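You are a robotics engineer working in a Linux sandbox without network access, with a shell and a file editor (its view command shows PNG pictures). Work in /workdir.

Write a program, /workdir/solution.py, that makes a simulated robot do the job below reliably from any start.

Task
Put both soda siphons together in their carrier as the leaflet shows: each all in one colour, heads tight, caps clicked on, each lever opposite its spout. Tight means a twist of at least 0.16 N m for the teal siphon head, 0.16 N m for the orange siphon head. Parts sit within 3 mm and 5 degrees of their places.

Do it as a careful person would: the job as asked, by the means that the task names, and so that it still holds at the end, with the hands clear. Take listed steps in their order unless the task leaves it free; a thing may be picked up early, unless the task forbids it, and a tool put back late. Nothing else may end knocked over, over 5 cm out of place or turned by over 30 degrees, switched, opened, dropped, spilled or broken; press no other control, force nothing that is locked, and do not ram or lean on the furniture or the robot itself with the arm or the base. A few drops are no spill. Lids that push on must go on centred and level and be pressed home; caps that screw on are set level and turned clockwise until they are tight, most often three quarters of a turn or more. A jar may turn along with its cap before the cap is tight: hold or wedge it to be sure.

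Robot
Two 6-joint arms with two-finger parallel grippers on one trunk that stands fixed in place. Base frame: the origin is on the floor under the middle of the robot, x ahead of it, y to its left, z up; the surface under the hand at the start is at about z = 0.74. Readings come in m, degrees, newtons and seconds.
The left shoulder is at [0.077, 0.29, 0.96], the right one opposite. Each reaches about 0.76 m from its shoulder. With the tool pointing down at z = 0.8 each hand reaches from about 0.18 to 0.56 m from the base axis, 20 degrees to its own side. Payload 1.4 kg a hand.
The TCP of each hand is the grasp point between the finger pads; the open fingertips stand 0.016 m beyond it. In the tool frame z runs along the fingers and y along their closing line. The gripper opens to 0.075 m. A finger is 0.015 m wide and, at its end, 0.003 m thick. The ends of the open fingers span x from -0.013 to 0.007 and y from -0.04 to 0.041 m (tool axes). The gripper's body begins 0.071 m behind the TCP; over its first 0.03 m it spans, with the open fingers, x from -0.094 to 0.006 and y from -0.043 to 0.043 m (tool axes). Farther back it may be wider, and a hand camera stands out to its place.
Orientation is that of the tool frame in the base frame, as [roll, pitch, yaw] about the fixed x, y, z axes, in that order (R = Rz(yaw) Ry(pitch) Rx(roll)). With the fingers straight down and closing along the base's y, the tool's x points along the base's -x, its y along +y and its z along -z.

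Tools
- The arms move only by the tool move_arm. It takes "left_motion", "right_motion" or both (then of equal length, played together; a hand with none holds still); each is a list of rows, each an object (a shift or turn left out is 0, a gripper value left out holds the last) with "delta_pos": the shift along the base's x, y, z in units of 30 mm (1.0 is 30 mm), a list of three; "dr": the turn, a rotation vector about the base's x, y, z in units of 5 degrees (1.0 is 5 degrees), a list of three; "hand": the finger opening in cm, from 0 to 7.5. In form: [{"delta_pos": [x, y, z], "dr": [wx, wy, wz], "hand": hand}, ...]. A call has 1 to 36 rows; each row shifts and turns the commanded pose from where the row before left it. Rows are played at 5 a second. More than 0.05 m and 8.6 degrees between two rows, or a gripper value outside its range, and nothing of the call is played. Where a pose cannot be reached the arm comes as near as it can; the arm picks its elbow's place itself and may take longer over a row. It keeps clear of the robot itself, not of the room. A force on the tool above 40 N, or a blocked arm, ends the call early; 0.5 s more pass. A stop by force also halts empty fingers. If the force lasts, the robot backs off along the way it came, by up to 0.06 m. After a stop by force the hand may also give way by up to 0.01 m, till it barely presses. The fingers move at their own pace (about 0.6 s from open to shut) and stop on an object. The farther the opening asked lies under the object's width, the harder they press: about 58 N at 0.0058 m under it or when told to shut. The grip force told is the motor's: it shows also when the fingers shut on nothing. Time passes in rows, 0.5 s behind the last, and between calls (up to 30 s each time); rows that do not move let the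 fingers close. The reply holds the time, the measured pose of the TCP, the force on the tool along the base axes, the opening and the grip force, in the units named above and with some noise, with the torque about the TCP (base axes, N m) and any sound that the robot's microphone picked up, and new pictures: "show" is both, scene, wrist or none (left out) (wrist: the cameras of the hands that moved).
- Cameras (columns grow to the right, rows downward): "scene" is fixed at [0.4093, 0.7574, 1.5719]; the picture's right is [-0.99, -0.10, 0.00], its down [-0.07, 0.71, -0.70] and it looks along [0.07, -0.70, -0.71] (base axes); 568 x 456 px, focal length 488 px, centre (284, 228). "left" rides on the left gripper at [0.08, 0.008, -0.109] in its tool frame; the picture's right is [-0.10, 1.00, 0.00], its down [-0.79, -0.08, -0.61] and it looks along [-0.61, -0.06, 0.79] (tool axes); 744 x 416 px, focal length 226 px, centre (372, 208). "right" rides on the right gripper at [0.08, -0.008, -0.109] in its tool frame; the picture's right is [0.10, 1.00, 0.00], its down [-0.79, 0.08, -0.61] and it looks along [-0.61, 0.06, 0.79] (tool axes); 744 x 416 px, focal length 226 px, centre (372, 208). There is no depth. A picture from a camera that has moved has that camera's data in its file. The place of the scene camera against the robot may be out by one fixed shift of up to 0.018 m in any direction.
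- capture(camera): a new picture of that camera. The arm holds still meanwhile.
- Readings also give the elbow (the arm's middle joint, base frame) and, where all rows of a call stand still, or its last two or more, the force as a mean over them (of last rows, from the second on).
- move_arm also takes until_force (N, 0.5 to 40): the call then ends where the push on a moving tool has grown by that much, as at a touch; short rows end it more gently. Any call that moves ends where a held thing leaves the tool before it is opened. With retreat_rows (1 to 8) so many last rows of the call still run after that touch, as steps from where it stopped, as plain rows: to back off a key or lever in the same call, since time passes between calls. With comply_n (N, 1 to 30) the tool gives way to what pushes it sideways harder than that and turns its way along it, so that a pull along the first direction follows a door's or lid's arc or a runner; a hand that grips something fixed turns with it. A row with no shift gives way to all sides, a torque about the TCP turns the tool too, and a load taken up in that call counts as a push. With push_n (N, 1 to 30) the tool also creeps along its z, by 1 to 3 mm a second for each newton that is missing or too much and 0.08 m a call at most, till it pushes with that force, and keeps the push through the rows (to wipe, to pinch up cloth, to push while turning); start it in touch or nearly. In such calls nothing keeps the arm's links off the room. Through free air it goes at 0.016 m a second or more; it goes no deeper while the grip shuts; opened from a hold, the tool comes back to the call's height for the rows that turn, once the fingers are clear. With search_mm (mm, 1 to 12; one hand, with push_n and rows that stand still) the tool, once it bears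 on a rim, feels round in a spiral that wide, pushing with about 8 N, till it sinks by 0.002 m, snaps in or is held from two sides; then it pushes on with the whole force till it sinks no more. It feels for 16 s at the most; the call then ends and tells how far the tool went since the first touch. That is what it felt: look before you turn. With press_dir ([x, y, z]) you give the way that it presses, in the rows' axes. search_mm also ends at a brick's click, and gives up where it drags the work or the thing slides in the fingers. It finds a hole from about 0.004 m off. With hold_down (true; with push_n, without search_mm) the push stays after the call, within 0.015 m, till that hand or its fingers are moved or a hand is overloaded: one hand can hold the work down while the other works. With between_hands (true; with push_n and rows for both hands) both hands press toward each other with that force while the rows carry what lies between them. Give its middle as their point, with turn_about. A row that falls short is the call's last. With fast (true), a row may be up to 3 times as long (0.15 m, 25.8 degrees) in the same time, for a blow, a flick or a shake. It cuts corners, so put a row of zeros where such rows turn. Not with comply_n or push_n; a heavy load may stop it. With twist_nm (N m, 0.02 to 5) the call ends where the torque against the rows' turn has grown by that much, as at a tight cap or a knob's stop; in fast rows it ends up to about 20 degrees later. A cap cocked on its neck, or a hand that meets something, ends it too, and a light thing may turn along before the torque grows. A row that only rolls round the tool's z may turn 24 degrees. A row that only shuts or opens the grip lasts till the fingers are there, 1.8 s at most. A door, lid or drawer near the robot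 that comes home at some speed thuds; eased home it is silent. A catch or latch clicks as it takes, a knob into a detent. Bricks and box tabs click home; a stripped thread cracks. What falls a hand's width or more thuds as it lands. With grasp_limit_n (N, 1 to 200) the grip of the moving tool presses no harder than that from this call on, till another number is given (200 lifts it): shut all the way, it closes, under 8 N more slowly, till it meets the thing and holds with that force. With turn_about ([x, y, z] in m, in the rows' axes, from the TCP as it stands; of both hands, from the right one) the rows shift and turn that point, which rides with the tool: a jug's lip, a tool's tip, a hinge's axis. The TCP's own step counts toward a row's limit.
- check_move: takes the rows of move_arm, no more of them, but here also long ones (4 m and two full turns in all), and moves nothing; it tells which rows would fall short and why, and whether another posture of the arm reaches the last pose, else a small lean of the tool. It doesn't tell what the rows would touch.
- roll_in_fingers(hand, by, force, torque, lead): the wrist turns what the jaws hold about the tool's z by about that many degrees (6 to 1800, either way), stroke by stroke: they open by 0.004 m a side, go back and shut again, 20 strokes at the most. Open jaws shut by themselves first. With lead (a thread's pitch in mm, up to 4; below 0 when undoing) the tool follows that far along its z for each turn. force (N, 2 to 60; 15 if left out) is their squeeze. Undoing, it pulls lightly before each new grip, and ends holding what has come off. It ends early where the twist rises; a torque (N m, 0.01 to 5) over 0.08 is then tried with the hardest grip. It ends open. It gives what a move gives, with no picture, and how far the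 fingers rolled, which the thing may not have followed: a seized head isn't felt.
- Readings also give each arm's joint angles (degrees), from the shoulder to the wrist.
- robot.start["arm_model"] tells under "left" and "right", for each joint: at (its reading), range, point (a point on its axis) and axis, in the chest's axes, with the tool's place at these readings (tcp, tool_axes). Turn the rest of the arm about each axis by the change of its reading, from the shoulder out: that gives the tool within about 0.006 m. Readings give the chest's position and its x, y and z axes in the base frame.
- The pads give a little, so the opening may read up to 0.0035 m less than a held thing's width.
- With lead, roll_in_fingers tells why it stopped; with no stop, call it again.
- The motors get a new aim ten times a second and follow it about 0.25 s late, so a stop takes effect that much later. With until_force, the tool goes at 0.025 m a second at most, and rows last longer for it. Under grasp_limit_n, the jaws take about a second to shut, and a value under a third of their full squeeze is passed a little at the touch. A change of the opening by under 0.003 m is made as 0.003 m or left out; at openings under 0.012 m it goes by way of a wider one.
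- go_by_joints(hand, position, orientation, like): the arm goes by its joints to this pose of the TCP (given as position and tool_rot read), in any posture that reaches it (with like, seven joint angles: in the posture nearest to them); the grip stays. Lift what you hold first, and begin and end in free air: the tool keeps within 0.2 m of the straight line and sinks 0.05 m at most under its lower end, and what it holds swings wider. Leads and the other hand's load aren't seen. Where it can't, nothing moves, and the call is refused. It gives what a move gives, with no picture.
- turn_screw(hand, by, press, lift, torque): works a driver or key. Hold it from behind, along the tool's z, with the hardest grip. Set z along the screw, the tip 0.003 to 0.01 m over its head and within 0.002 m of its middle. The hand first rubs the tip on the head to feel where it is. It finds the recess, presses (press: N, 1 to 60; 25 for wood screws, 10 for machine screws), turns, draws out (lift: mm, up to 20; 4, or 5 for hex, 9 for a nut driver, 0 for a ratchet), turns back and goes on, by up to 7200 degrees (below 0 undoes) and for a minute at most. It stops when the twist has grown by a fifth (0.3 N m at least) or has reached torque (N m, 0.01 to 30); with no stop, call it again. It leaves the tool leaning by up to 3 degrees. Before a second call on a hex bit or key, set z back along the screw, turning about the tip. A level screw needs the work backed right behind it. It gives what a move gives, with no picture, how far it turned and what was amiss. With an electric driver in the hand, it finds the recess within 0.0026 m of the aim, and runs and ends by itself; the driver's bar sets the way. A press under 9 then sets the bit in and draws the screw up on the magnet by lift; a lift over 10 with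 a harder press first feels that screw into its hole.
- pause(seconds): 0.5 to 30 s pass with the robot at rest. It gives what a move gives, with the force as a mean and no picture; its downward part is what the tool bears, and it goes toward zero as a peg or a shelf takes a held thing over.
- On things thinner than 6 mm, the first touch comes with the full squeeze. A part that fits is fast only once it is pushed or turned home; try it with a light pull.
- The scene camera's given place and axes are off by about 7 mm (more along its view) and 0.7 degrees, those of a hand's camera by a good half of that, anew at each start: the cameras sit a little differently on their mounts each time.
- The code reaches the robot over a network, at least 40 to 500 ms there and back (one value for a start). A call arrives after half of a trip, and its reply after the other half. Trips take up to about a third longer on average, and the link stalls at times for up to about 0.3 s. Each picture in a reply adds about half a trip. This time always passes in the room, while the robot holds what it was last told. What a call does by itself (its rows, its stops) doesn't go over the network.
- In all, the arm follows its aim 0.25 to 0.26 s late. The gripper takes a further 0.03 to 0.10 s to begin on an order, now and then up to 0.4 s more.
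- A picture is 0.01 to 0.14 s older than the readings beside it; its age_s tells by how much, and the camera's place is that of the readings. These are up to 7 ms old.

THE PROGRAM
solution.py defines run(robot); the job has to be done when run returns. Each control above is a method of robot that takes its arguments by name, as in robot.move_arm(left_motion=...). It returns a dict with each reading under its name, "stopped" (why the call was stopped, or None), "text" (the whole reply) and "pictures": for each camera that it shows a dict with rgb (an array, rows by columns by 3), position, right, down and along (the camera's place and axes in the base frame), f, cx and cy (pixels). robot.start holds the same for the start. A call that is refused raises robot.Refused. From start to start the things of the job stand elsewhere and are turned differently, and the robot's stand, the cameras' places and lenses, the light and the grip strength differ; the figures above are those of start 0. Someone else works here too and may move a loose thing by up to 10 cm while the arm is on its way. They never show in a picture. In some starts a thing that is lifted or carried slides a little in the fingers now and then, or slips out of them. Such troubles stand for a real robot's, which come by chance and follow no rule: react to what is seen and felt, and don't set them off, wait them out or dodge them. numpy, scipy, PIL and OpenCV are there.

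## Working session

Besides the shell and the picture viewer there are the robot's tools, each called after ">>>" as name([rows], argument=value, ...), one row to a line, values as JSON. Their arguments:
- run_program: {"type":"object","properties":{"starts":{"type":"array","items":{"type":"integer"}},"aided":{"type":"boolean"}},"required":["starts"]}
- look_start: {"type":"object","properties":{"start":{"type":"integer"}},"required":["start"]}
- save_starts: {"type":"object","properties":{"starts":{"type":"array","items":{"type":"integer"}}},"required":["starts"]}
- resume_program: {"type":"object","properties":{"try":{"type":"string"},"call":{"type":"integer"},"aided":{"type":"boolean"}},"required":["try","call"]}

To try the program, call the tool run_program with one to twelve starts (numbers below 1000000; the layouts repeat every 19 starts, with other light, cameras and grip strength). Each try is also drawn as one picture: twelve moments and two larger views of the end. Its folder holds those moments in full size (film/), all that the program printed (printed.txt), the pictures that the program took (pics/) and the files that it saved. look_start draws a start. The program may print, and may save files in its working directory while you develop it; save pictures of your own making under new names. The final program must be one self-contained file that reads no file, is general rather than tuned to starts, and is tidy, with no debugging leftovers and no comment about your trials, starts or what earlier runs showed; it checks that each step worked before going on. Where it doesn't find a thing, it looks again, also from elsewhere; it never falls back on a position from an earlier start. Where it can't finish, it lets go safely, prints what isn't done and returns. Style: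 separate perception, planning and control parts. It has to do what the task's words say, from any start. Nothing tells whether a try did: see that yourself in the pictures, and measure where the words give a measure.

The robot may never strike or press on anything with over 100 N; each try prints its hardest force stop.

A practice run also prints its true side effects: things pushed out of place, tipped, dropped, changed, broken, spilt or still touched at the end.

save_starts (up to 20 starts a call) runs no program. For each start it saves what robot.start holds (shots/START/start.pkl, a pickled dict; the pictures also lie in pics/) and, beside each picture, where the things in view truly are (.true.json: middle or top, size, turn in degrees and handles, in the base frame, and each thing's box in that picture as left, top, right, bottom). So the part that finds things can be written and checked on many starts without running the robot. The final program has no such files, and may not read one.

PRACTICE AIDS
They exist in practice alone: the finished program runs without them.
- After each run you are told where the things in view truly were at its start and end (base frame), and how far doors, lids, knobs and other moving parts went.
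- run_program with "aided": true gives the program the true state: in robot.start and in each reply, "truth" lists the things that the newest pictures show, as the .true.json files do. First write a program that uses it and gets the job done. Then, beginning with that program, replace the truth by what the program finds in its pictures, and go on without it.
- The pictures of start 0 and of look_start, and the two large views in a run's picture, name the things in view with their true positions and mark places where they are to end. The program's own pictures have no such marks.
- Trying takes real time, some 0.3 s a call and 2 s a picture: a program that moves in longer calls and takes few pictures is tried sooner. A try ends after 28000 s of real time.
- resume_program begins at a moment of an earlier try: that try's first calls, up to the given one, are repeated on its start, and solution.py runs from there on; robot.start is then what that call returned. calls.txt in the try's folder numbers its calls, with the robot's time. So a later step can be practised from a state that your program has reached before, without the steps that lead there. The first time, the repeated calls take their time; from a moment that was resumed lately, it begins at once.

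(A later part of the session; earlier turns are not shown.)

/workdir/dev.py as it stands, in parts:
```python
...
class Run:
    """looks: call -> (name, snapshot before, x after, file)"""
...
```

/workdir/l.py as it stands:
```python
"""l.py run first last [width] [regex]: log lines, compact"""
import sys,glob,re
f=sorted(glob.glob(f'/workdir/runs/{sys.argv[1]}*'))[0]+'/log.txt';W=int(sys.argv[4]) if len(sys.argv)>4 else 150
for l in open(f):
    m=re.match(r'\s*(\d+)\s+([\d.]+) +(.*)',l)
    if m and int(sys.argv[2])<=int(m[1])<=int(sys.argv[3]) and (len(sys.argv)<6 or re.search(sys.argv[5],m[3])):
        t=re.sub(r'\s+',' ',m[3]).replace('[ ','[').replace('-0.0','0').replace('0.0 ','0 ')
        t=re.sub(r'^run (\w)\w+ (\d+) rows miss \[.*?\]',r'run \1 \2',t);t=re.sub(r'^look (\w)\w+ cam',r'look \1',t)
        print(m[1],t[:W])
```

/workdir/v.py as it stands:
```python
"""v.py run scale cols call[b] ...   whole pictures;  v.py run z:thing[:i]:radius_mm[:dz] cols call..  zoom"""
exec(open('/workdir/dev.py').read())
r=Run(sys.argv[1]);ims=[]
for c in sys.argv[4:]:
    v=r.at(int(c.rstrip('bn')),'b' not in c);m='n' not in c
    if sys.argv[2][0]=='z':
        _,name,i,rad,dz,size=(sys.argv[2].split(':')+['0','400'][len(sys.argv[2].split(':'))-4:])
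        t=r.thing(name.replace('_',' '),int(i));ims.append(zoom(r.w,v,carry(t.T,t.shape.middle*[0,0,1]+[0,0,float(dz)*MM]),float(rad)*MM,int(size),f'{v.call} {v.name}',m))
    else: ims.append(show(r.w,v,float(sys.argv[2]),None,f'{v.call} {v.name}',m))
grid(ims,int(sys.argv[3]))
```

>>> run_program(starts=[52,56,41,46,51,54,38,39,44,45,47,49], aided=true)

```text
start 52: the program ran to its end; ended at 1489 s after 854 calls; force stops 0; side effects: none; picture: runs/029_start52/film.png
truly, at the start (base frame, m): teal siphon bottle middle [0.387, 0.267, 0.817], turned -144.0 degrees; rubber neck seal middle [0.512, 0.048, 0.747], turned -26.0 degrees; dip tube middle [0.515, -0.305, 0.819], turned -77.0 degrees; brass valve pin middle [0.395, -0.373, 0.756], turned -103.0 degrees; orange siphon bottle middle [0.703, 0.208, 0.817], turned -178.0 degrees; rubber neck seal middle [0.352, 0.084, 0.747], turned 3.0 degrees; dip tube middle [0.529, -0.368, 0.819], turned -77.0 degrees; brass valve pin middle [0.449, -0.056, 0.756], turned 130.0 degrees; teal siphon head middle [0.417, -0.607, 0.756], turned -110.0 degrees; teal lever cap middle [0.474, -0.223, 0.754], turned -171.0 degrees; orange siphon head middle [0.318, -0.309, 0.756], turned -139.0 degrees; orange lever cap middle [0.761, -0.51, 0.754], turned -36.0 degrees; tube stand middle [0.522, -0.336, 0.769], turned -77.0 degrees; siphon carrier middle [0.6, -0.13, 0.762], turned -90.0 degrees
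truly, at the end (base frame, m): teal siphon bottle middle [0.6, -0.068, 0.829], turned -158.0 degrees; orange siphon bottle middle [0.599, -0.194, 0.829], turned -104.0 degrees; teal siphon head middle [0.585, -0.069, 0.925], turned -89.0 degrees; teal lever cap middle [0.615, -0.068, 0.957], turned -88.0 degrees; orange siphon head middle [0.584, -0.194, 0.925], turned -90.0 degrees; orange lever cap middle [0.614, -0.193, 0.957], turned -87.0 degrees; tube stand middle [0.524, -0.337, 0.769], turned -77.0 degrees; purple flavour sign middle [0.315, 0.755, 0.766], turned -90.0 degrees; red flavour sign middle [0.265, 0.755, 0.766], turned -90.0 degrees
Setback: stopped in row 1 (right hand): the held thing left the tool; the commanded pose is now the measured one
Setback: the orange cap isn't where it was
leave: 854 calls, 1489 s, real 4763 s, cpu 189 s, 391 MB

start 56: the program ran to its end; ended at 1650 s after 806 calls; force stops 0; side effects: none; picture: runs/029_start56/film.png
truly, at the start (base frame, m): teal siphon bottle middle [0.451, 0.198, 0.817], turned -126.0 degrees; rubber neck seal middle [0.49, -0.149, 0.747], turned 1.0 degrees; dip tube middle [0.435, -0.211, 0.819], turned -81.0 degrees; brass valve pin middle [0.713, -0.127, 0.756], turned -14.0 degrees; orange siphon bottle middle [0.629, 0.088, 0.817], turned 65.0 degrees; rubber neck seal middle [0.391, 0.042, 0.747], turned 147.0 degrees; dip tube middle [0.445, -0.274, 0.819], turned -81.0 degrees; brass valve pin middle [0.575, -0.342, 0.756], turned 118.0 degrees; teal siphon head middle [0.625, -0.51, 0.756], turned -178.0 degrees; teal lever cap middle [0.421, -0.101, 0.754], turned 31.0 degrees; orange siphon head middle [0.44, -0.447, 0.756], turned -9.0 degrees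; orange lever cap middle [0.542, -0.662, 0.754], turned -179.0 degrees; tube stand middle [0.44, -0.243, 0.769], turned -81.0 degrees; siphon carrier middle [0.6, -0.13, 0.762], turned -90.0 degrees
truly, at the end (base frame, m): teal siphon bottle middle [0.598, -0.068, 0.829], turned -102.0 degrees; brass valve pin middle [0.599, -0.068, 0.949], turned -12.0 degrees; orange siphon bottle middle [0.599, -0.191, 0.829], turned 152.0 degrees; brass valve pin middle [0.599, -0.192, 0.949], turned 134.0 degrees; teal siphon head middle [0.583, -0.07, 0.925], turned -86.0 degrees; teal lever cap middle [0.613, -0.068, 0.957], turned -87.0 degrees; orange siphon head middle [0.583, -0.191, 0.925], turned -90.0 degrees; orange lever cap middle [0.613, -0.192, 0.957], turned -93.0 degrees; tube stand middle [0.442, -0.243, 0.769], turned -81.0 degrees
leave: 806 calls, 1650 s, real 4881 s, cpu 181 s, 370 MB

start 41: the program ran to its end; ended at 970 s after 499 calls; force stops 0; side effects: none; picture: runs/029_start41/film.png
truly, at the start (base frame, m): teal siphon bottle middle [0.405, 0.448, 0.817], turned 5.0 degrees; rubber neck seal middle [0.539, 0.252, 0.747], turned -95.0 degrees; dip tube middle [0.504, -0.126, 0.819], turned -89.0 degrees; brass valve pin middle [0.434, 0.305, 0.756], turned 40.0 degrees; orange siphon bottle middle [0.377, 0.141, 0.817], turned -118.0 degrees; rubber neck seal middle [0.654, -0.139, 0.747], turned -45.0 degrees; dip tube middle [0.505, -0.19, 0.819], turned -89.0 degrees; brass valve pin middle [0.479, -0.062, 0.756], turned 176.0 degrees; teal siphon head middle [0.601, -0.28, 0.756], turned 86.0 degrees; teal lever cap middle [0.442, 0.022, 0.754], turned -153.0 degrees; orange siphon head middle [0.778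, -0.176, 0.756], turned 141.0 degrees; orange lever cap middle [0.475, -0.296, 0.754], turned 141.0 degrees; tube stand middle [0.505, -0.158, 0.769], turned -89.0 degrees
truly, at the end (base frame, m): teal siphon bottle middle [0.6, 0.133, 0.829], turned 113.0 degrees; brass valve pin middle [0.434, 0.305, 0.756], turned 40.0 degrees; orange siphon bottle middle [0.6, 0.007, 0.829], turned -118.0 degrees; rubber neck seal middle [0.6, 0.007, 0.908], turned -61.0 degrees; dip tube middle [0.6, 0.007, 0.856], turned -75.0 degrees; brass valve pin middle [0.479, -0.062, 0.756], turned 176.0 degrees; teal siphon head middle [0.585, 0.133, 0.925], turned -89.0 degrees; teal lever cap middle [0.442, 0.022, 0.754], turned -153.0 degrees; orange siphon head middle [0.809, -0.189, 0.755], turned 178.0 degrees; orange lever cap middle [0.475, -0.296, 0.754], turned 141.0 degrees
Setback: the fingers missed the orange head
Setback: the orange head isn't where it was
Setback: the fingers missed the orange head
Setback: the orange head isn't where it was
Setback: no hand can get at the orange head
Setback: no hand can get at the orange head
Setback: no hand can get at the orange head
Setback: no hand can get at the orange head
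Not done: fitting the head of the orange siphon
Not done: tightening the head of the orange siphon
Not done: turning the spout to the front of the orange siphon
Not done: fitting the pin of the teal siphon
Not done: fitting the pin of the orange siphon
Not done: fitting the cap of the teal siphon
Not done: turning the lever opposite the spout of the teal siphon
Not done: fitting the cap of the orange siphon
Not done: turning the lever opposite the spout of the orange siphon
leave: 499 calls, 970 s, real 3274 s, cpu 127 s, 402 MB

start 46: the program ran to its end; ended at 1715 s after 866 calls; force stops 0; side effects: none; picture: runs/029_start46/film.png
truly, at the start (base frame, m): teal siphon bottle middle [0.444, 0.383, 0.817], turned -128.0 degrees; rubber neck seal middle [0.431, 0.067, 0.747], turned 159.0 degrees; dip tube middle [0.492, -0.031, 0.819], turned -84.0 degrees; brass valve pin middle [0.505, 0.022, 0.756], turned 135.0 degrees; orange siphon bottle middle [0.428, 0.239, 0.817], turned -142.0 degrees; rubber neck seal middle [0.636, 0.414, 0.747], turned -61.0 degrees; dip tube middle [0.498, -0.095, 0.819], turned -84.0 degrees; brass valve pin middle [0.427, 0.114, 0.756], turned -59.0 degrees; teal siphon head middle [0.485, -0.205, 0.756], turned 117.0 degrees; teal lever cap middle [0.576, -0.34, 0.754], turned -112.0 degrees; orange siphon head middle [0.635, -0.007, 0.756], turned -180.0 degrees; orange lever cap middle [0.646, -0.131, 0.754], turned 66.0 degrees; tube stand middle [0.495, -0.063, 0.769], turned -84.0 degrees; siphon carrier middle [0.6, 0.17, 0.762], turned -90.0 degrees
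truly, at the end (base frame, m): teal siphon bottle middle [0.6, 0.233, 0.829], turned -53.0 degrees; orange siphon bottle middle [0.6, 0.108, 0.829], turned 6.0 degrees; teal siphon head middle [0.585, 0.234, 0.925], turned -92.0 degrees; teal lever cap middle [0.615, 0.233, 0.957], turned -92.0 degrees; orange siphon head middle [0.585, 0.108, 0.925], turned -91.0 degrees; orange lever cap middle [0.615, 0.107, 0.957], turned -91.0 degrees
Setback: the orange head isn't where it was
leave: 866 calls, 1715 s, real 5113 s, cpu 142 s, 392 MB

start 51: the program ran to its end; ended at 1753 s after 842 calls; force stops 0; side effects: none; picture: runs/029_start51/film.png
truly, at the start (base frame, m): teal siphon bottle middle [0.422, 0.27, 0.817], turned 77.0 degrees; rubber neck seal middle [0.539, -0.194, 0.747], turned -140.0 degrees; dip tube middle [0.466, -0.19, 0.819], turned -91.0 degrees; brass valve pin middle [0.336, -0.239, 0.756], turned 97.0 degrees; orange siphon bottle middle [0.725, 0.2, 0.817], turned 157.0 degrees; rubber neck seal middle [0.525, 0.371, 0.747], turned 99.0 degrees; dip tube middle [0.465, -0.254, 0.819], turned -91.0 degrees; brass valve pin middle [0.392, -0.232, 0.756], turned 42.0 degrees; teal siphon head middle [0.478, -0.386, 0.756], turned -28.0 degrees; teal lever cap middle [0.653, -0.302, 0.754], turned -82.0 degrees; orange siphon head middle [0.735, -0.195, 0.756], turned -101.0 degrees; orange lever cap middle [0.626, -0.386, 0.754], turned 87.0 degrees; tube stand middle [0.466, -0.222, 0.769], turned -91.0 degrees; siphon carrier middle [0.6, -0.03, 0.762], turned -90.0 degrees
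truly, at the end (base frame, m): teal siphon bottle middle [0.601, 0.033, 0.829], turned 135.0 degrees; brass valve pin middle [0.601, -0.091, 0.949], turned 158.0 degrees; orange siphon bottle middle [0.601, -0.091, 0.829], turned -69.0 degrees; teal siphon head middle [0.586, 0.034, 0.925], turned -92.0 degrees; teal lever cap middle [0.616, 0.031, 0.957], turned -97.0 degrees; orange siphon head middle [0.585, -0.091, 0.925], turned -89.0 degrees; orange lever cap middle [0.615, -0.091, 0.957], turned -90.0 degrees; tube stand middle [0.467, -0.222, 0.769], turned -91.0 degrees
Setback: the fingers missed the orange head
Setback: the fingers missed the orange head
Setback: the wood carrier isn't where it was
leave: 842 calls, 1753 s, real 5422 s, cpu 135 s, 397 MB

start 54: the program ran to its end; ended at 1838 s after 918 calls; force stops 0; side effects: none; picture: runs/029_start54/film.png
truly, at the start (base frame, m): teal siphon bottle middle [0.509, 0.421, 0.817], turned 168.0 degrees; rubber neck seal middle [0.551, 0.192, 0.747], turned -74.0 degrees; dip tube middle [0.516, -0.208, 0.819], turned -76.0 degrees; brass valve pin middle [0.312, -0.162, 0.756], turned 95.0 degrees; orange siphon bottle middle [0.401, 0.183, 0.817], turned 56.0 degrees; rubber neck seal middle [0.426, 0.068, 0.747], turned -18.0 degrees; dip tube middle [0.532, -0.27, 0.819], turned -76.0 degrees; brass valve pin middle [0.395, -0.117, 0.756], turned 134.0 degrees; teal siphon head middle [0.305, -0.381, 0.756], turned -130.0 degrees; teal lever cap middle [0.385, -0.031, 0.754], turned 104.0 degrees; orange siphon head middle [0.634, -0.335, 0.756], turned 5.0 degrees; orange lever cap middle [0.64, -0.166, 0.754], turned 19.0 degrees; tube stand middle [0.524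, -0.239, 0.769], turned -76.0 degrees
truly, at the end (base frame, m): teal siphon bottle middle [0.602, 0.082, 0.829], turned -82.0 degrees; orange siphon bottle middle [0.599, -0.041, 0.829], turned 151.0 degrees; teal siphon head middle [0.586, 0.081, 0.925], turned -88.0 degrees; teal lever cap middle [0.616, 0.082, 0.957], turned -88.0 degrees; orange siphon head middle [0.584, -0.041, 0.925], turned -92.0 degrees; orange lever cap middle [0.614, -0.041, 0.957], turned -91.0 degrees; tube stand middle [0.524, -0.239, 0.769], turned -76.0 degrees
Setback: stopped in row 8 (left hand): the held thing left the tool; the commanded pose is now the measured one
Setback: there is no way to bring the orange cap to its place
Setback: there is no way to bring the orange cap to its place
leave: 918 calls, 1838 s, real 6160 s, cpu 381 s, 371 MB

start 38: the program ran to its end; ended at 1644 s after 1000 calls; force stops 0; side effects: none; picture: runs/029_start38/film.png
truly, at the start (base frame, m): teal siphon bottle middle [0.461, 0.403, 0.817], turned -59.0 degrees; rubber neck seal middle [0.484, 0.303, 0.747], turned 65.0 degrees; dip tube middle [0.479, -0.183, 0.819], turned -115.0 degrees; brass valve pin middle [0.449, 0.036, 0.756], turned 96.0 degrees; orange siphon bottle middle [0.564, 0.221, 0.817], turned 79.0 degrees; rubber neck seal middle [0.41, 0.047, 0.747], turned 91.0 degrees; dip tube middle [0.452, -0.241, 0.819], turned -115.0 degrees; brass valve pin middle [0.545, -0.345, 0.756], turned 4.0 degrees; teal siphon head middle [0.625, -0.257, 0.756], turned 91.0 degrees; teal lever cap middle [0.635, -0.171, 0.754], turned 176.0 degrees; orange siphon head middle [0.687, -0.354, 0.756], turned 22.0 degrees; orange lever cap middle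 [0.454, -0.34, 0.754], turned 94.0 degrees; siphon carrier middle [0.55, 0.02, 0.762], turned -90.0 degrees; tube stand middle [0.466, -0.212, 0.769], turned -115.0 degrees
truly, at the end (base frame, m): teal siphon bottle middle [0.549, 0.084, 0.829], turned 17.0 degrees; orange siphon bottle middle [0.55, -0.041, 0.829], turned 153.0 degrees; brass valve pin middle [0.55, -0.041, 0.949], turned 28.0 degrees; teal siphon head middle [0.534, 0.084, 0.925], turned -91.0 degrees; teal lever cap middle [0.564, 0.083, 0.957], turned -91.0 degrees; orange siphon head middle [0.535, -0.042, 0.925], turned -86.0 degrees; orange lever cap middle [0.565, -0.041, 0.957], turned -88.0 degrees; tube stand middle [0.466, -0.212, 0.769], turned -115.0 degrees
Setback: stopped in row 7 (left hand): the held thing left the tool; the commanded pose is now the measured one
Setback: the red seal has slipped out of the fingers
leave: 1000 calls, 1644 s, real 5463 s, cpu 169 s, 355 MB

start 39: the program ran to its end; ended at 1546 s after 818 calls; force stops 0; side effects: none; picture: runs/029_start39/film.png
truly, at the start (base frame, m): teal siphon bottle middle [0.526, 0.494, 0.817], turned 115.0 degrees; rubber neck seal middle [0.458, 0.333, 0.747], turned -131.0 degrees; dip tube middle [0.599, -0.089, 0.819], turned -98.0 degrees; brass valve pin middle [0.387, -0.023, 0.756], turned -84.0 degrees; orange siphon bottle middle [0.337, 0.138, 0.817], turned -58.0 degrees; rubber neck seal middle [0.405, 0.263, 0.747], turned 148.0 degrees; dip tube middle [0.59, -0.153, 0.819], turned -98.0 degrees; brass valve pin middle [0.498, 0.24, 0.756], turned -63.0 degrees; teal siphon head middle [0.481, 0.023, 0.756], turned 12.0 degrees; teal lever cap middle [0.482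, 0.118, 0.754], turned -131.0 degrees; orange siphon head middle [0.283, -0.196, 0.756], turned -145.0 degrees; orange lever cap middle [0.413, -0.092, 0.754], turned 161.0 degrees; siphon carrier middle [0.6, 0.17, 0.762], turned -90.0 degrees
truly, at the end (base frame, m): teal siphon bottle middle [0.599, 0.233, 0.829], turned -126.0 degrees; orange siphon bottle middle [0.599, 0.108, 0.829], turned 49.0 degrees; teal siphon head middle [0.584, 0.234, 0.925], turned -93.0 degrees; teal lever cap middle [0.614, 0.232, 0.957], turned -94.0 degrees; orange siphon head middle [0.584, 0.108, 0.925], turned -89.0 degrees; orange lever cap middle [0.614, 0.107, 0.957], turned -92.0 degrees
Setback: the teal cap has slipped out of the fingers
leave: 818 calls, 1546 s, real 4638 s, cpu 99 s, 348 MB

start 44: the program ran to its end; ended at 1957 s after 1095 calls; force stops 2, the hardest at 40 N; side effects: none; picture: runs/029_start44/film.png
truly, at the start (base frame, m): teal siphon bottle middle [0.504, 0.135, 0.817], turned 48.0 degrees; rubber neck seal middle [0.331, 0.07, 0.747], turned -35.0 degrees; dip tube middle [0.389, -0.304, 0.819], turned -94.0 degrees; brass valve pin middle [0.355, -0.167, 0.756], turned 117.0 degrees; orange siphon bottle middle [0.279, 0.155, 0.817], turned 113.0 degrees; rubber neck seal middle [0.413, -0.18, 0.747], turned 92.0 degrees; dip tube middle [0.385, -0.368, 0.819], turned -94.0 degrees; brass valve pin middle [0.464, -0.329, 0.756], turned 170.0 degrees; teal siphon head middle [0.281, -0.544, 0.756], turned 134.0 degrees; teal lever cap middle [0.533, -0.309, 0.754], turned -82.0 degrees; orange siphon head middle [0.477, -0.559, 0.756], turned 17.0 degrees; orange lever cap middle [0.624, -0.395, 0.754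], turned 172.0 degrees; tube stand middle [0.387, -0.336, 0.769], turned -94.0 degrees; siphon carrier middle [0.5, -0.13, 0.762], turned -90.0 degrees
truly, at the end (base frame, m): teal siphon bottle middle [0.501, -0.067, 0.829], turned 120.0 degrees; orange siphon bottle middle [0.499, -0.193, 0.829], turned -104.0 degrees; teal siphon head middle [0.485, -0.068, 0.925], turned -88.0 degrees; teal lever cap middle [0.515, -0.067, 0.957], turned -89.0 degrees; orange siphon head middle [0.484, -0.192, 0.925], turned -92.0 degrees; orange lever cap middle [0.514, -0.192, 0.957], turned -88.0 degrees; tube stand middle [0.389, -0.336, 0.769], turned -94.0 degrees; yellow sauce pot middle [0.372, 0.752, 0.761], turned -90.0 degrees
Setback: stopped in row 6 (right hand): the held thing left the tool; the commanded pose is now the measured one
Setback: the brass pin has slipped out of the fingers
Setback: the teal cap isn't where it was
Setback: stopped in row 2 (right hand): the force on the tool passed its limit at 40 N (the readings are from after the stop); the commanded pose is now the measured one
Setback: stopped in row 4 (right hand): the force on the tool passed its limit at 40 N (the readings are from after the stop); the commanded pose is now the measured one
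Setback: the orange cap doesn't go in
Setback: the orange cap doesn't go in
leave: 1095 calls, 1957 s, real 5902 s, cpu 136 s, 351 MB

start 45: the program ran to its end; ended at 1538 s after 815 calls; force stops 0; side effects: none; picture: runs/029_start45/film.png
truly, at the start (base frame, m): teal siphon bottle middle [0.661, 0.285, 0.817], turned 161.0 degrees; rubber neck seal middle [0.42, 0.181, 0.747], turned 4.0 degrees; dip tube middle [0.453, -0.297, 0.819], turned -79.0 degrees; brass valve pin middle [0.397, -0.212, 0.756], turned -176.0 degrees; orange siphon bottle middle [0.377, 0.267, 0.817], turned 59.0 degrees; rubber neck seal middle [0.469, 0.107, 0.747], turned 71.0 degrees; dip tube middle [0.465, -0.36, 0.819], turned -79.0 degrees; brass valve pin middle [0.513, 0.159, 0.756], turned -99.0 degrees; teal siphon head middle [0.399, -0.451, 0.756], turned 67.0 degrees; teal lever cap middle [0.639, -0.373, 0.754], turned -109.0 degrees; orange siphon head middle [0.287, -0.202, 0.756], turned 140.0 degrees; orange lever cap middle [0.639, -0.464, 0.754], turned 30.0 degrees; tube stand middle [0.459, -0.328, 0.769], turned -79.0 degrees
truly, at the end (base frame, m): teal siphon bottle middle [0.549, -0.018, 0.829], turned -122.0 degrees; brass valve pin middle [0.55, -0.141, 0.949], turned 179.0 degrees; orange siphon bottle middle [0.55, -0.141, 0.829], turned 108.0 degrees; brass valve pin middle [0.549, -0.018, 0.949], turned -114.0 degrees; teal siphon head middle [0.534, -0.018, 0.925], turned -88.0 degrees; teal lever cap middle [0.564, -0.017, 0.957], turned -87.0 degrees; orange siphon head middle [0.534, -0.139, 0.925], turned -97.0 degrees; orange lever cap middle [0.564, -0.141, 0.957], turned -90.0 degrees; tube stand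 middle [0.46, -0.329, 0.769], turned -79.0 degrees
Setback: the teal head has slipped out of the fingers
leave: 815 calls, 1538 s, real 4713 s, cpu 125 s, 356 MB

start 47: the program ran to its end; ended at 519 s after 272 calls; force stops 0; side effects: none; picture: runs/029_start47/film.png
truly, at the start (base frame, m): teal siphon bottle middle [0.367, 0.195, 0.817], turned 176.0 degrees; rubber neck seal middle [0.5, 0.16, 0.747], turned -10.0 degrees; dip tube middle [0.494, -0.119, 0.819], turned -92.0 degrees; brass valve pin middle [0.487, 0.043, 0.756], turned 86.0 degrees; orange siphon bottle middle [0.61, 0.33, 0.817], turned -28.0 degrees; rubber neck seal middle [0.386, 0.413, 0.747], turned -69.0 degrees; dip tube middle [0.492, -0.183, 0.819], turned -92.0 degrees; brass valve pin middle [0.562, -0.146, 0.756], turned -77.0 degrees; teal siphon head middle [0.614, -0.264, 0.756], turned -165.0 degrees; teal lever cap middle [0.433, -0.04, 0.754], turned -70.0 degrees; orange siphon head middle [0.55, -0.38, 0.756], turned -56.0 degrees; orange lever cap middle [0.319, -0.149, 0.754], turned 114.0 degrees; siphon carrier middle [0.6, 0.07, 0.762], turned -90.0 degrees; tube stand middle [0.493, -0.151, 0.769], turned -92.0 degrees
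truly, at the end (base frame, m): teal siphon bottle middle [0.6, 0.133, 0.829], turned 176.0 degrees; rubber neck seal middle [0.6, 0.009, 0.908], turned -27.0 degrees; dip tube middle [0.526, -0.226, 0.746], turned -69.0 degrees; brass valve pin middle [0.487, 0.043, 0.756], turned 86.0 degrees; orange siphon bottle middle [0.6, 0.009, 0.829], turned -56.0 degrees; rubber neck seal middle [0.599, 0.133, 0.908], turned -88.0 degrees; dip tube middle [0.494, -0.182, 0.819], turned -92.0 degrees; brass valve pin middle [0.562, -0.146, 0.756], turned -77.0 degrees; teal siphon head middle [0.614, -0.264, 0.756], turned -165.0 degrees; teal lever cap middle [0.433, -0.04, 0.754], turned -70.0 degrees; orange siphon head middle [0.55, -0.38, 0.756], turned -56.0 degrees; orange lever cap middle [0.319, -0.149, 0.754], turned 114.0 degrees
Setback: the white tube has slipped out of the fingers
Setback: the white tube isn't where it was
Setback: no hand can get at the white tube
Setback: the white tube isn't where it was
Setback: the left hand finds no free way
Setback: the left hand finds no free way
Setback: the left hand finds no free way
Setback: the left hand finds no free way
Not done: fitting the tube of the teal siphon
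Not done: fitting the tube of the orange siphon
Not done: fitting the head of the teal siphon
Not done: tightening the head of the teal siphon
Not done: turning the spout to the front of the teal siphon
Not done: fitting the head of the orange siphon
Not done: tightening the head of the orange siphon
Not done: turning the spout to the front of the orange siphon
Not done: fitting the pin of the teal siphon
Not done: fitting the pin of the orange siphon
Not done: fitting the cap of the teal siphon
Not done: turning the lever opposite the spout of the teal siphon
Not done: fitting the cap of the orange siphon
Not done: turning the lever opposite the spout of the orange siphon
leave: 272 calls, 519 s, real 1753 s, cpu 86 s, 393 MB

start 49: the program ran to its end; ended at 5486 s after 2158 calls; force stops 0; side effects: none; picture: runs/029_start49/film.png
truly, at the start (base frame, m): teal siphon bottle middle [0.294, 0.173, 0.817], turned 22.0 degrees; rubber neck seal middle [0.363, -0.134, 0.747], turned 20.0 degrees; dip tube middle [0.366, -0.215, 0.819], turned -118.0 degrees; brass valve pin middle [0.261, -0.333, 0.756], turned 114.0 degrees; orange siphon bottle middle [0.401, 0.341, 0.817], turned 26.0 degrees; rubber neck seal middle [0.426, 0.16, 0.747], turned 88.0 degrees; dip tube middle [0.336, -0.272, 0.819], turned -118.0 degrees; brass valve pin middle [0.482, 0.11, 0.756], turned 162.0 degrees; teal siphon head middle [0.412, -0.624, 0.756], turned -123.0 degrees; teal lever cap middle [0.374, -0.007, 0.754], turned 34.0 degrees; orange siphon head middle [0.387, -0.469, 0.756], turned -154.0 degrees; orange lever cap middle [0.539, -0.313, 0.754], turned 65.0 degrees; tube stand middle [0.351, -0.244, 0.769], turned -118.0 degrees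; siphon carrier middle [0.5, -0.08, 0.762], turned -90.0 degrees; soda siphon leaflet middle [0.697, -0.015, 0.873], turned -86.0 degrees
truly, at the end (base frame, m): teal siphon bottle middle [0.499, -0.017, 0.829], turned 144.0 degrees; brass valve pin middle [0.501, -0.141, 0.949], turned 58.0 degrees; orange siphon bottle middle [0.501, -0.142, 0.829], turned 7.0 degrees; teal siphon head middle [0.484, -0.017, 0.925], turned -89.0 degrees; teal lever cap middle [0.514, -0.017, 0.957], turned -91.0 degrees; orange siphon head middle [0.485, -0.142, 0.925], turned -88.0 degrees; orange lever cap middle [0.34, 0.205, 0.754], turned -89.0 degrees; tube stand middle [0.352, -0.243, 0.769], turned -117.0 degrees
Setback: the teal head doesn't sit in its place
Setback: stopped in row 1 (right hand): the held thing left the tool; the commanded pose is now the measured one
Setback: there is no way to bring the orange cap to its place
Setback: there is no way to bring the orange cap to its place
Setback: there is no way to bring the orange cap to its place
Setback: there is no way to bring the orange cap to its place
Setback: there is no way to bring the orange cap to its place
Setback: there is no way to bring the orange cap to its place
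Setback: there is no way to bring the orange cap to its place
Not done: fitting the cap of the orange siphon
Not done: turning the lever opposite the spout of the orange siphon
leave: 2158 calls, 5486 s, real 14518 s, cpu 4522 s, 356 MB
```

```bash
cd /workdir && cp -r src old/src_029 && grep -E "STEP|SETBACK|take |set_down|fetch|put_aside|search|SPINN|RESPUN" runs/029_start49/log.txt | awk '$1>600' | cut -c1-170 | head -90
```

```text
 630 1129.2 STEP fit brass pin
 630 1129.2   take brass pin right lean 23 at [ 0.25 -0.34  0.74] q [-17.   4. 152.  22.  21.  94.]
 666 1184.4 STEP fit teal cap
 669 1194.7   RESPUN teal cap 0.5 now 33.9 True [('bottle', 144.0, 0.752), ('head', -89.0, 0.897), ('cap', 34.0, 0.74)]
 669 1194.7   take teal cap right lean 0 at [ 0.38 -0.02  0.74] q [49. 48. 88. 41. -1. 77.]
 678 1215.9   SPINNING
 678 1215.9   set_down teal cap right lean 2 at [0.3  0.08 0.74] q [ 58.  59.  66.  49.  -2. -10.]
 689 1231.8   RESPUN teal cap -20.8 now -44.7 True [('bottle', 144.0, 0.752), ('head', -89.0, 0.897), ('cap', -44.0, 0.74)]
 689 1231.8   take teal cap right lean 38 at [0.3  0.07 0.74] q [ 59.  35. 120. -16.  -0.   3.]
 703 1255.8     RESPUN teal head -1.8 now -90.8 True [('bottle', 144.0, 0.752), ('head', -89.0, 0.897), ('cap', -89.0, 0.962)]
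 730 1282.2 STEP align_lever teal cap
 733 1287.2   RESPUN teal cap -0.1 now -91.7 True [('bottle', 144.0, 0.752), ('head', -89.0, 0.897), ('cap', -91.0, 0.943)]
 733 1287.2   RESPUN teal head 2.5 now -88.1 True [('bottle', 144.0, 0.752), ('head', -89.0, 0.897), ('cap', -91.0, 0.943)]
 733 1287.2 STEP fit orange cap
 736 1294.7   RESPUN orange cap 0.2 now 65.0 True [('bottle', 7.0, 0.752), ('head', -88.0, 0.897), ('cap', 65.0, 0.74)]
 736 1294.7   take orange cap right lean 8 at [ 0.54 -0.32  0.74] q [-2. 62. 60. 47. -3. -6.]
 753 1316.2   set_down orange cap right lean 8 at [0.3  0.   0.74] q [ 51.  39. 103.  35. -10. -94.]
 757 1328.7     SETBACK stopped in row 1 (right hand): the held thing left the tool; the commanded pose is now the measured one
 757 1328.7 STEP fit orange cap
 759 1332.0   search orange cap
 765 1341.7   RESPUN orange cap -0.4 now -108.0 True [('bottle', 7.0, 0.752), ('head', -88.0, 0.897), ('cap', 72.0, 0.74)]
 765 1341.7   fetch orange cap
 765 1341.7     take orange cap right lean 180 at [ 0.34 -0.04  0.77] q [ 52.  40. 102.  35.  -1.  83.]
 776 1385.4     put_aside 
 776 1385.4       set_down orange cap right lean 179 at [0.3  0.08 0.77] q [ 54.  52.  79.  45.  -1. -81.]
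 787 1408.8   RESPUN orange cap -4.4 now 90.9 False [('bottle', 7.0, 0.752), ('head', -88.0, 0.897), ('cap', -94.0, 0.74)]
 789 1412.1   RESPUN orange cap 1.3 now 89.6 True [('bottle', 7.0, 0.752), ('head', -88.0, 0.897), ('cap', -94.0, 0.74)]
 789 1412.1   fetch orange cap
 789 1412.1     take orange cap left lean 180 at [0.3  0.07 0.77] q [-36.  36. 112.  32.  -0.  53.]
 800 1464.3     put_aside 
 800 1464.3       set_down orange cap left lean 180 at [0.3  0.15 0.77] q [-40.  24. 133.  23.   0. -92.]
 812 1488.7   RESPUN orange cap 0.6 now -61.2 False [('bottle', 7.0, 0.752), ('head', -88.0, 0.897), ('cap', 120.0, 0.74)]
 814 1493.4   RESPUN orange cap -0.4 now -60.7 True [('bottle', 7.0, 0.752), ('head', -88.0, 0.897), ('cap', 120.0, 0.74)]
 814 1493.4   fetch orange cap
 814 1493.4     take orange cap left lean 180 at [0.3  0.15 0.77] q [-23.  27. 128.  25.   0.  69.]
 823 1536.2     put_aside 
 823 1536.2       set_down orange cap left lean 179 at [0.3  0.   0.77] q [-56.  43.  94.  42.   0. -46.]
 845 1565.8   RESPUN orange cap 0.1 now 150.3 False [('bottle', 7.0, 0.752), ('head', -88.0, 0.897), ('cap', -29.0, 0.74)]
 847 1571.5   RESPUN orange cap 0.5 now 149.8 True [('bottle', 7.0, 0.752), ('head', -88.0, 0.897), ('cap', -29.0, 0.74)]
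 847 1571.5   fetch orange cap
 847 1571.5     take orange cap left lean 180 at [0.3  0.   0.77] q [-57.  41. 101.  38.  -0. -76.]
 862 1625.9     put_aside 
 862 1625.9       set_down orange cap left lean 179 at [0.35 0.3  0.77] q [  6.  32. 119.  30.   0.  41.]
 874 1647.3   RESPUN orange cap -0.1 now -30.3 True [('bottle', 7.0, 0.752), ('head', -88.0, 0.897), ('cap', 151.0, 0.74)]
 874 1647.3   fetch orange cap
 874 1647.3     take orange cap left lean 180 at [0.35 0.3  0.77] q [  8.  29. 124.  27.   0.  69.]
 884 1691.8     put_aside 
 884 1691.8       set_down orange cap left lean 179 at [0.3  0.15 0.77] q [-25.  31. 121.  29.  -0.  43.]
 895 1707.1   RESPUN orange cap 0.2 now -90.3 True [('bottle', 7.0, 0.752), ('head', -88.0, 0.897), ('cap', 90.0, 0.74)]
 895 1707.1   fetch orange cap
 895 1707.1     take orange cap left lean 180 at [0.3  0.15 0.77] q [-29.  31. 119.  29.   0.  16.]
 904 1749.7     put_aside 
 904 1749.7       set_down orange cap left lean 179 at [0.43 0.25 0.77] q [-2. 44. 97. 40.  0. 50.]
 915 1764.0   RESPUN orange cap 0.0 now -29.9 True [('bottle', 7.0, 0.752), ('head', -88.0, 0.897), ('cap', 151.0, 0.74)]
 915 1764.0   fetch orange cap
 915 1764.0     take orange cap left lean 180 at [0.42 0.25 0.77] q [-14.  37. 109.  34.   0. -88.]
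 923 1807.7     put_aside 
 923 1807.7       set_down orange cap left lean 179 at [0.3  0.15 0.77] q [-33.  33. 118.  31.   0. -10.]
 934 1822.7   RESPUN orange cap -0.9 now 30.0 False [('bottle', 7.0, 0.752), ('head', -88.0, 0.897), ('cap', -150.0, 0.74)]
 936 1827.9   RESPUN orange cap -1.6 now 31.7 True [('bottle', 7.0, 0.752), ('head', -88.0, 0.897), ('cap', -150.0, 0.74)]
 936 1827.9   fetch orange cap
 936 1827.9     take orange cap left lean 180 at [0.3  0.15 0.77] q [-32.  31. 120.  29.  -0.  -8.]
 944 1870.2     put_aside 
 944 1870.2       set_down orange cap left lean 179 at [0.3  0.25 0.77] q [ -1.  21. 138.  22.   0.  78.]
 955 1887.0   RESPUN orange cap -0.8 now 151.8 False [('bottle', 7.0, 0.752), ('head', -88.0, 0.897), ('cap', -29.0, 0.74)]
 957 1891.8   RESPUN orange cap -0.3 now 152.1 True [('bottle', 7.0, 0.752), ('head', -88.0, 0.897), ('cap', -29.0, 0.74)]
 957 1891.8   fetch orange cap
 957 1891.8     take orange cap left lean 180 at [0.3  0.25 0.77] q [-20.  20. 140.  21.  -0. -80.]
 966 1933.8     put_aside 
 966 1933.8       set_down orange cap left lean 179 at [0.3  0.15 0.77] q [-25.  30. 122.  29.   0.  42.]
 974 1947.6 STEP fit orange cap
 978 1953.2   RESPUN orange cap -0.0 now -89.8 True [('bottle', 7.0, 0.752), ('head', -88.0, 0.897), ('cap', 90.0, 0.74)]
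 978 1953.2   fetch orange cap
 978 1953.2     take orange cap left lean 180 at [0.3  0.15 0.77] q [-29.  30. 121.  29.   0.  17.]
 987 1995.6     put_aside 
 987 1995.6       set_down orange cap left lean 179 at [0.3  0.15 0.77] q [-23.  27. 127.  27.  -0.  70.]
 998 2014.0   RESPUN orange cap -0.1 now -30.4 False [('bottle', 7.0, 0.752), ('head', -88.0, 0.897), ('cap', 151.0, 0.74)]
1000 2016.4   RESPUN orange cap 1.8 now -32.3 False [('bottle', 7.0, 0.752), ('head', -88.0, 0.897), ('cap', 151.0, 0.74)]
1002 2020.2   RESPUN orange cap -1.1 now -31.2 False [('bottle', 7.0, 0.752), ('head', -88.0, 0.897), ('cap', 151.0, 0.74)]
1002 2020.2   fetch orange cap
1002 2020.2     take orange cap left lean 180 at [0.3  0.15 0.77] q [-40.  25. 130.  25.  -0. -79.]
1010 2060.2     put_aside 
1010 2060.2       set_down orange cap left lean 179 at [0.3  0.25 0.77] q [ -5.  26. 130.  26.   0.  36.]
1021 2081.0   RESPUN orange cap -2.4 now 122.7 False [('bottle', 7.0, 0.752), ('head', -88.0, 0.897), ('cap', -60.0, 0.74)]
1023 2083.8   RESPUN orange cap 0.1 now 122.2 True [('bottle', 7.0, 0.752), ('head', -88.0, 0.897), ('cap', -60.0, 0.74)]
1023 2083.8   fetch orange cap
1023 2083.8     take orange cap left lean 180 at [0.3  0.25 0.77] q [ -7.  25. 130.  25.   0.  26.]
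1034 2129.4     put_aside 
1034 2129.4       set_down orange cap left lean 179 at [0.48 0.3  0.77] q [ 5. 54. 78. 50.  0. 43.]
1045 2147.5   RESPUN orange cap -0.4 now 150.7 True [('bottle', 7.0, 0.752), ('head', -88.0, 0.897), ('cap', -30.0, 0.74)]
```

```bash
cd /workdir && python3 l.py 029_start49 753 766 180; python3 v.py 029_start49 z:orange_cap:0:65:0:380 4 755 761 762 763 765 767 769 787; python3 - <<'EOF'
exec(open('/workdir/dev.py').read())
r=Run('029_start49')
for c in (755,762,765,787,2150): print(c,[t for t in r.calls[c][4].get('truth') or [] if 'orange lever' in t['name']])
EOF
```

```text
753 look r 1.7mm 0.08deg wcarrier:512/97^2.7 ocap:78/99
753 set_down orange cap right lean 8 at [0.3 0. 0.74] q [51. 39. 103. 35. -10. -94.]
755 TEXT ['stopped in row 1 (right hand): the held thing left the tool; the commanded pose is now the measured one']
757 SETBACK stopped in row 1 (right hand): the held thing left the tool; the commanded pose is now the measured one
757 STEP fit orange cap
757 recover 
759 fingers (np.float64(0.049600000000000005),) 49.5
759 search orange cap
760 look s 0.3mm 0.01deg wcarrier:270/98^2.7 tbottle:32/98^3.0 bstand:65/99 thead:47/97^3.0 ohead:80/96^2.5 tcap:51/99^2.9 bpin:27/99^2.5
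761 look l 0.0mm 0.00deg 
762 look r 0.5mm 0.08deg wcarrier:155/99 bstand:80/99
762 find orange cap ['0.63/90', '0.63/0', '0.62/90', '0.62/180', '0.57/90', '0.56/90'] [0.33 04 0.76]
762 trial 0.33 [0.87 0.5 0. ]
762 trial 0.35 [0. 0. 1.]
762 trial 0.41 [0.71 0.71 0. ]
762 trial 0.64 [0. 0. -1.]
762 trial 0.26 [-0.5 -0.87 0. ]
762 trial 0.27 [-0.71 -0.71 0. ]
763 look s 0.2mm 0.01deg wcarrier:270/98 tbottle:32/97 obottle:25/97 bstand:65/99 thead:47/97 ohead:88/96 tcap:52/98 bpin:27/99
763 watch right
764 run r 30 [0.8 2.6 1.2 0.5 -0.1 0.1]
764 watching True from [-19.29 -60.12 179. ]
765 look r 1.2mm 0.08deg wcarrier:434/98^1.2 tbottle:65/99^1.2 ocap:191/99^1.2
765 RESPUN orange cap -0.4 now -108.0 True [('bottle', 7.0, 0.752), ('head', -88.0, 0.897), ('cap', 72.0, 0.74)]
765 fetch orange cap
765 take orange cap right lean 180 at [0.34 04 0.77] q [52. 40. 102. 35. -1. 83.]
766 run r 7 [-0.8 0.3 -0.3 -0.1 0.1 0.0]
755 [{'name': 'orange lever cap', 'centre': [0.363, -0.058, 0.754], 'size': [0.034, 0.064, 0.028], 'yaw': 54.0, 'tilt': 140, 'foot_top_z': [0.724, 0.784]}]
762 [{'name': 'orange lever cap', 'centre': [0.359, -0.039, 0.754], 'size': [0.034, 0.064, 0.028], 'yaw': 72.0, 'tilt': 180, 'foot_top_z': [0.74, 0.767]}]
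765 [{'name': 'orange lever cap', 'centre': [0.359, -0.039, 0.754], 'size': [0.034, 0.064, 0.028], 'yaw': 72.0, 'tilt': 180, 'foot_top_z': [0.74, 0.767]}]
787 [{'name': 'orange lever cap', 'centre': [0.293, 0.08, 0.754], 'size': [0.034, 0.064, 0.028], 'yaw': -94.0, 'tilt': 180, 'foot_top_z': [0.74, 0.767]}]
2150 [{'name': 'orange lever cap', 'centre': [0.343, 0.203, 0.799], 'size': [0.034, 0.064, 0.028], 'yaw': -89.0, 'tilt': 179, 'foot_top_z': [0.784, 0.813]}]
```

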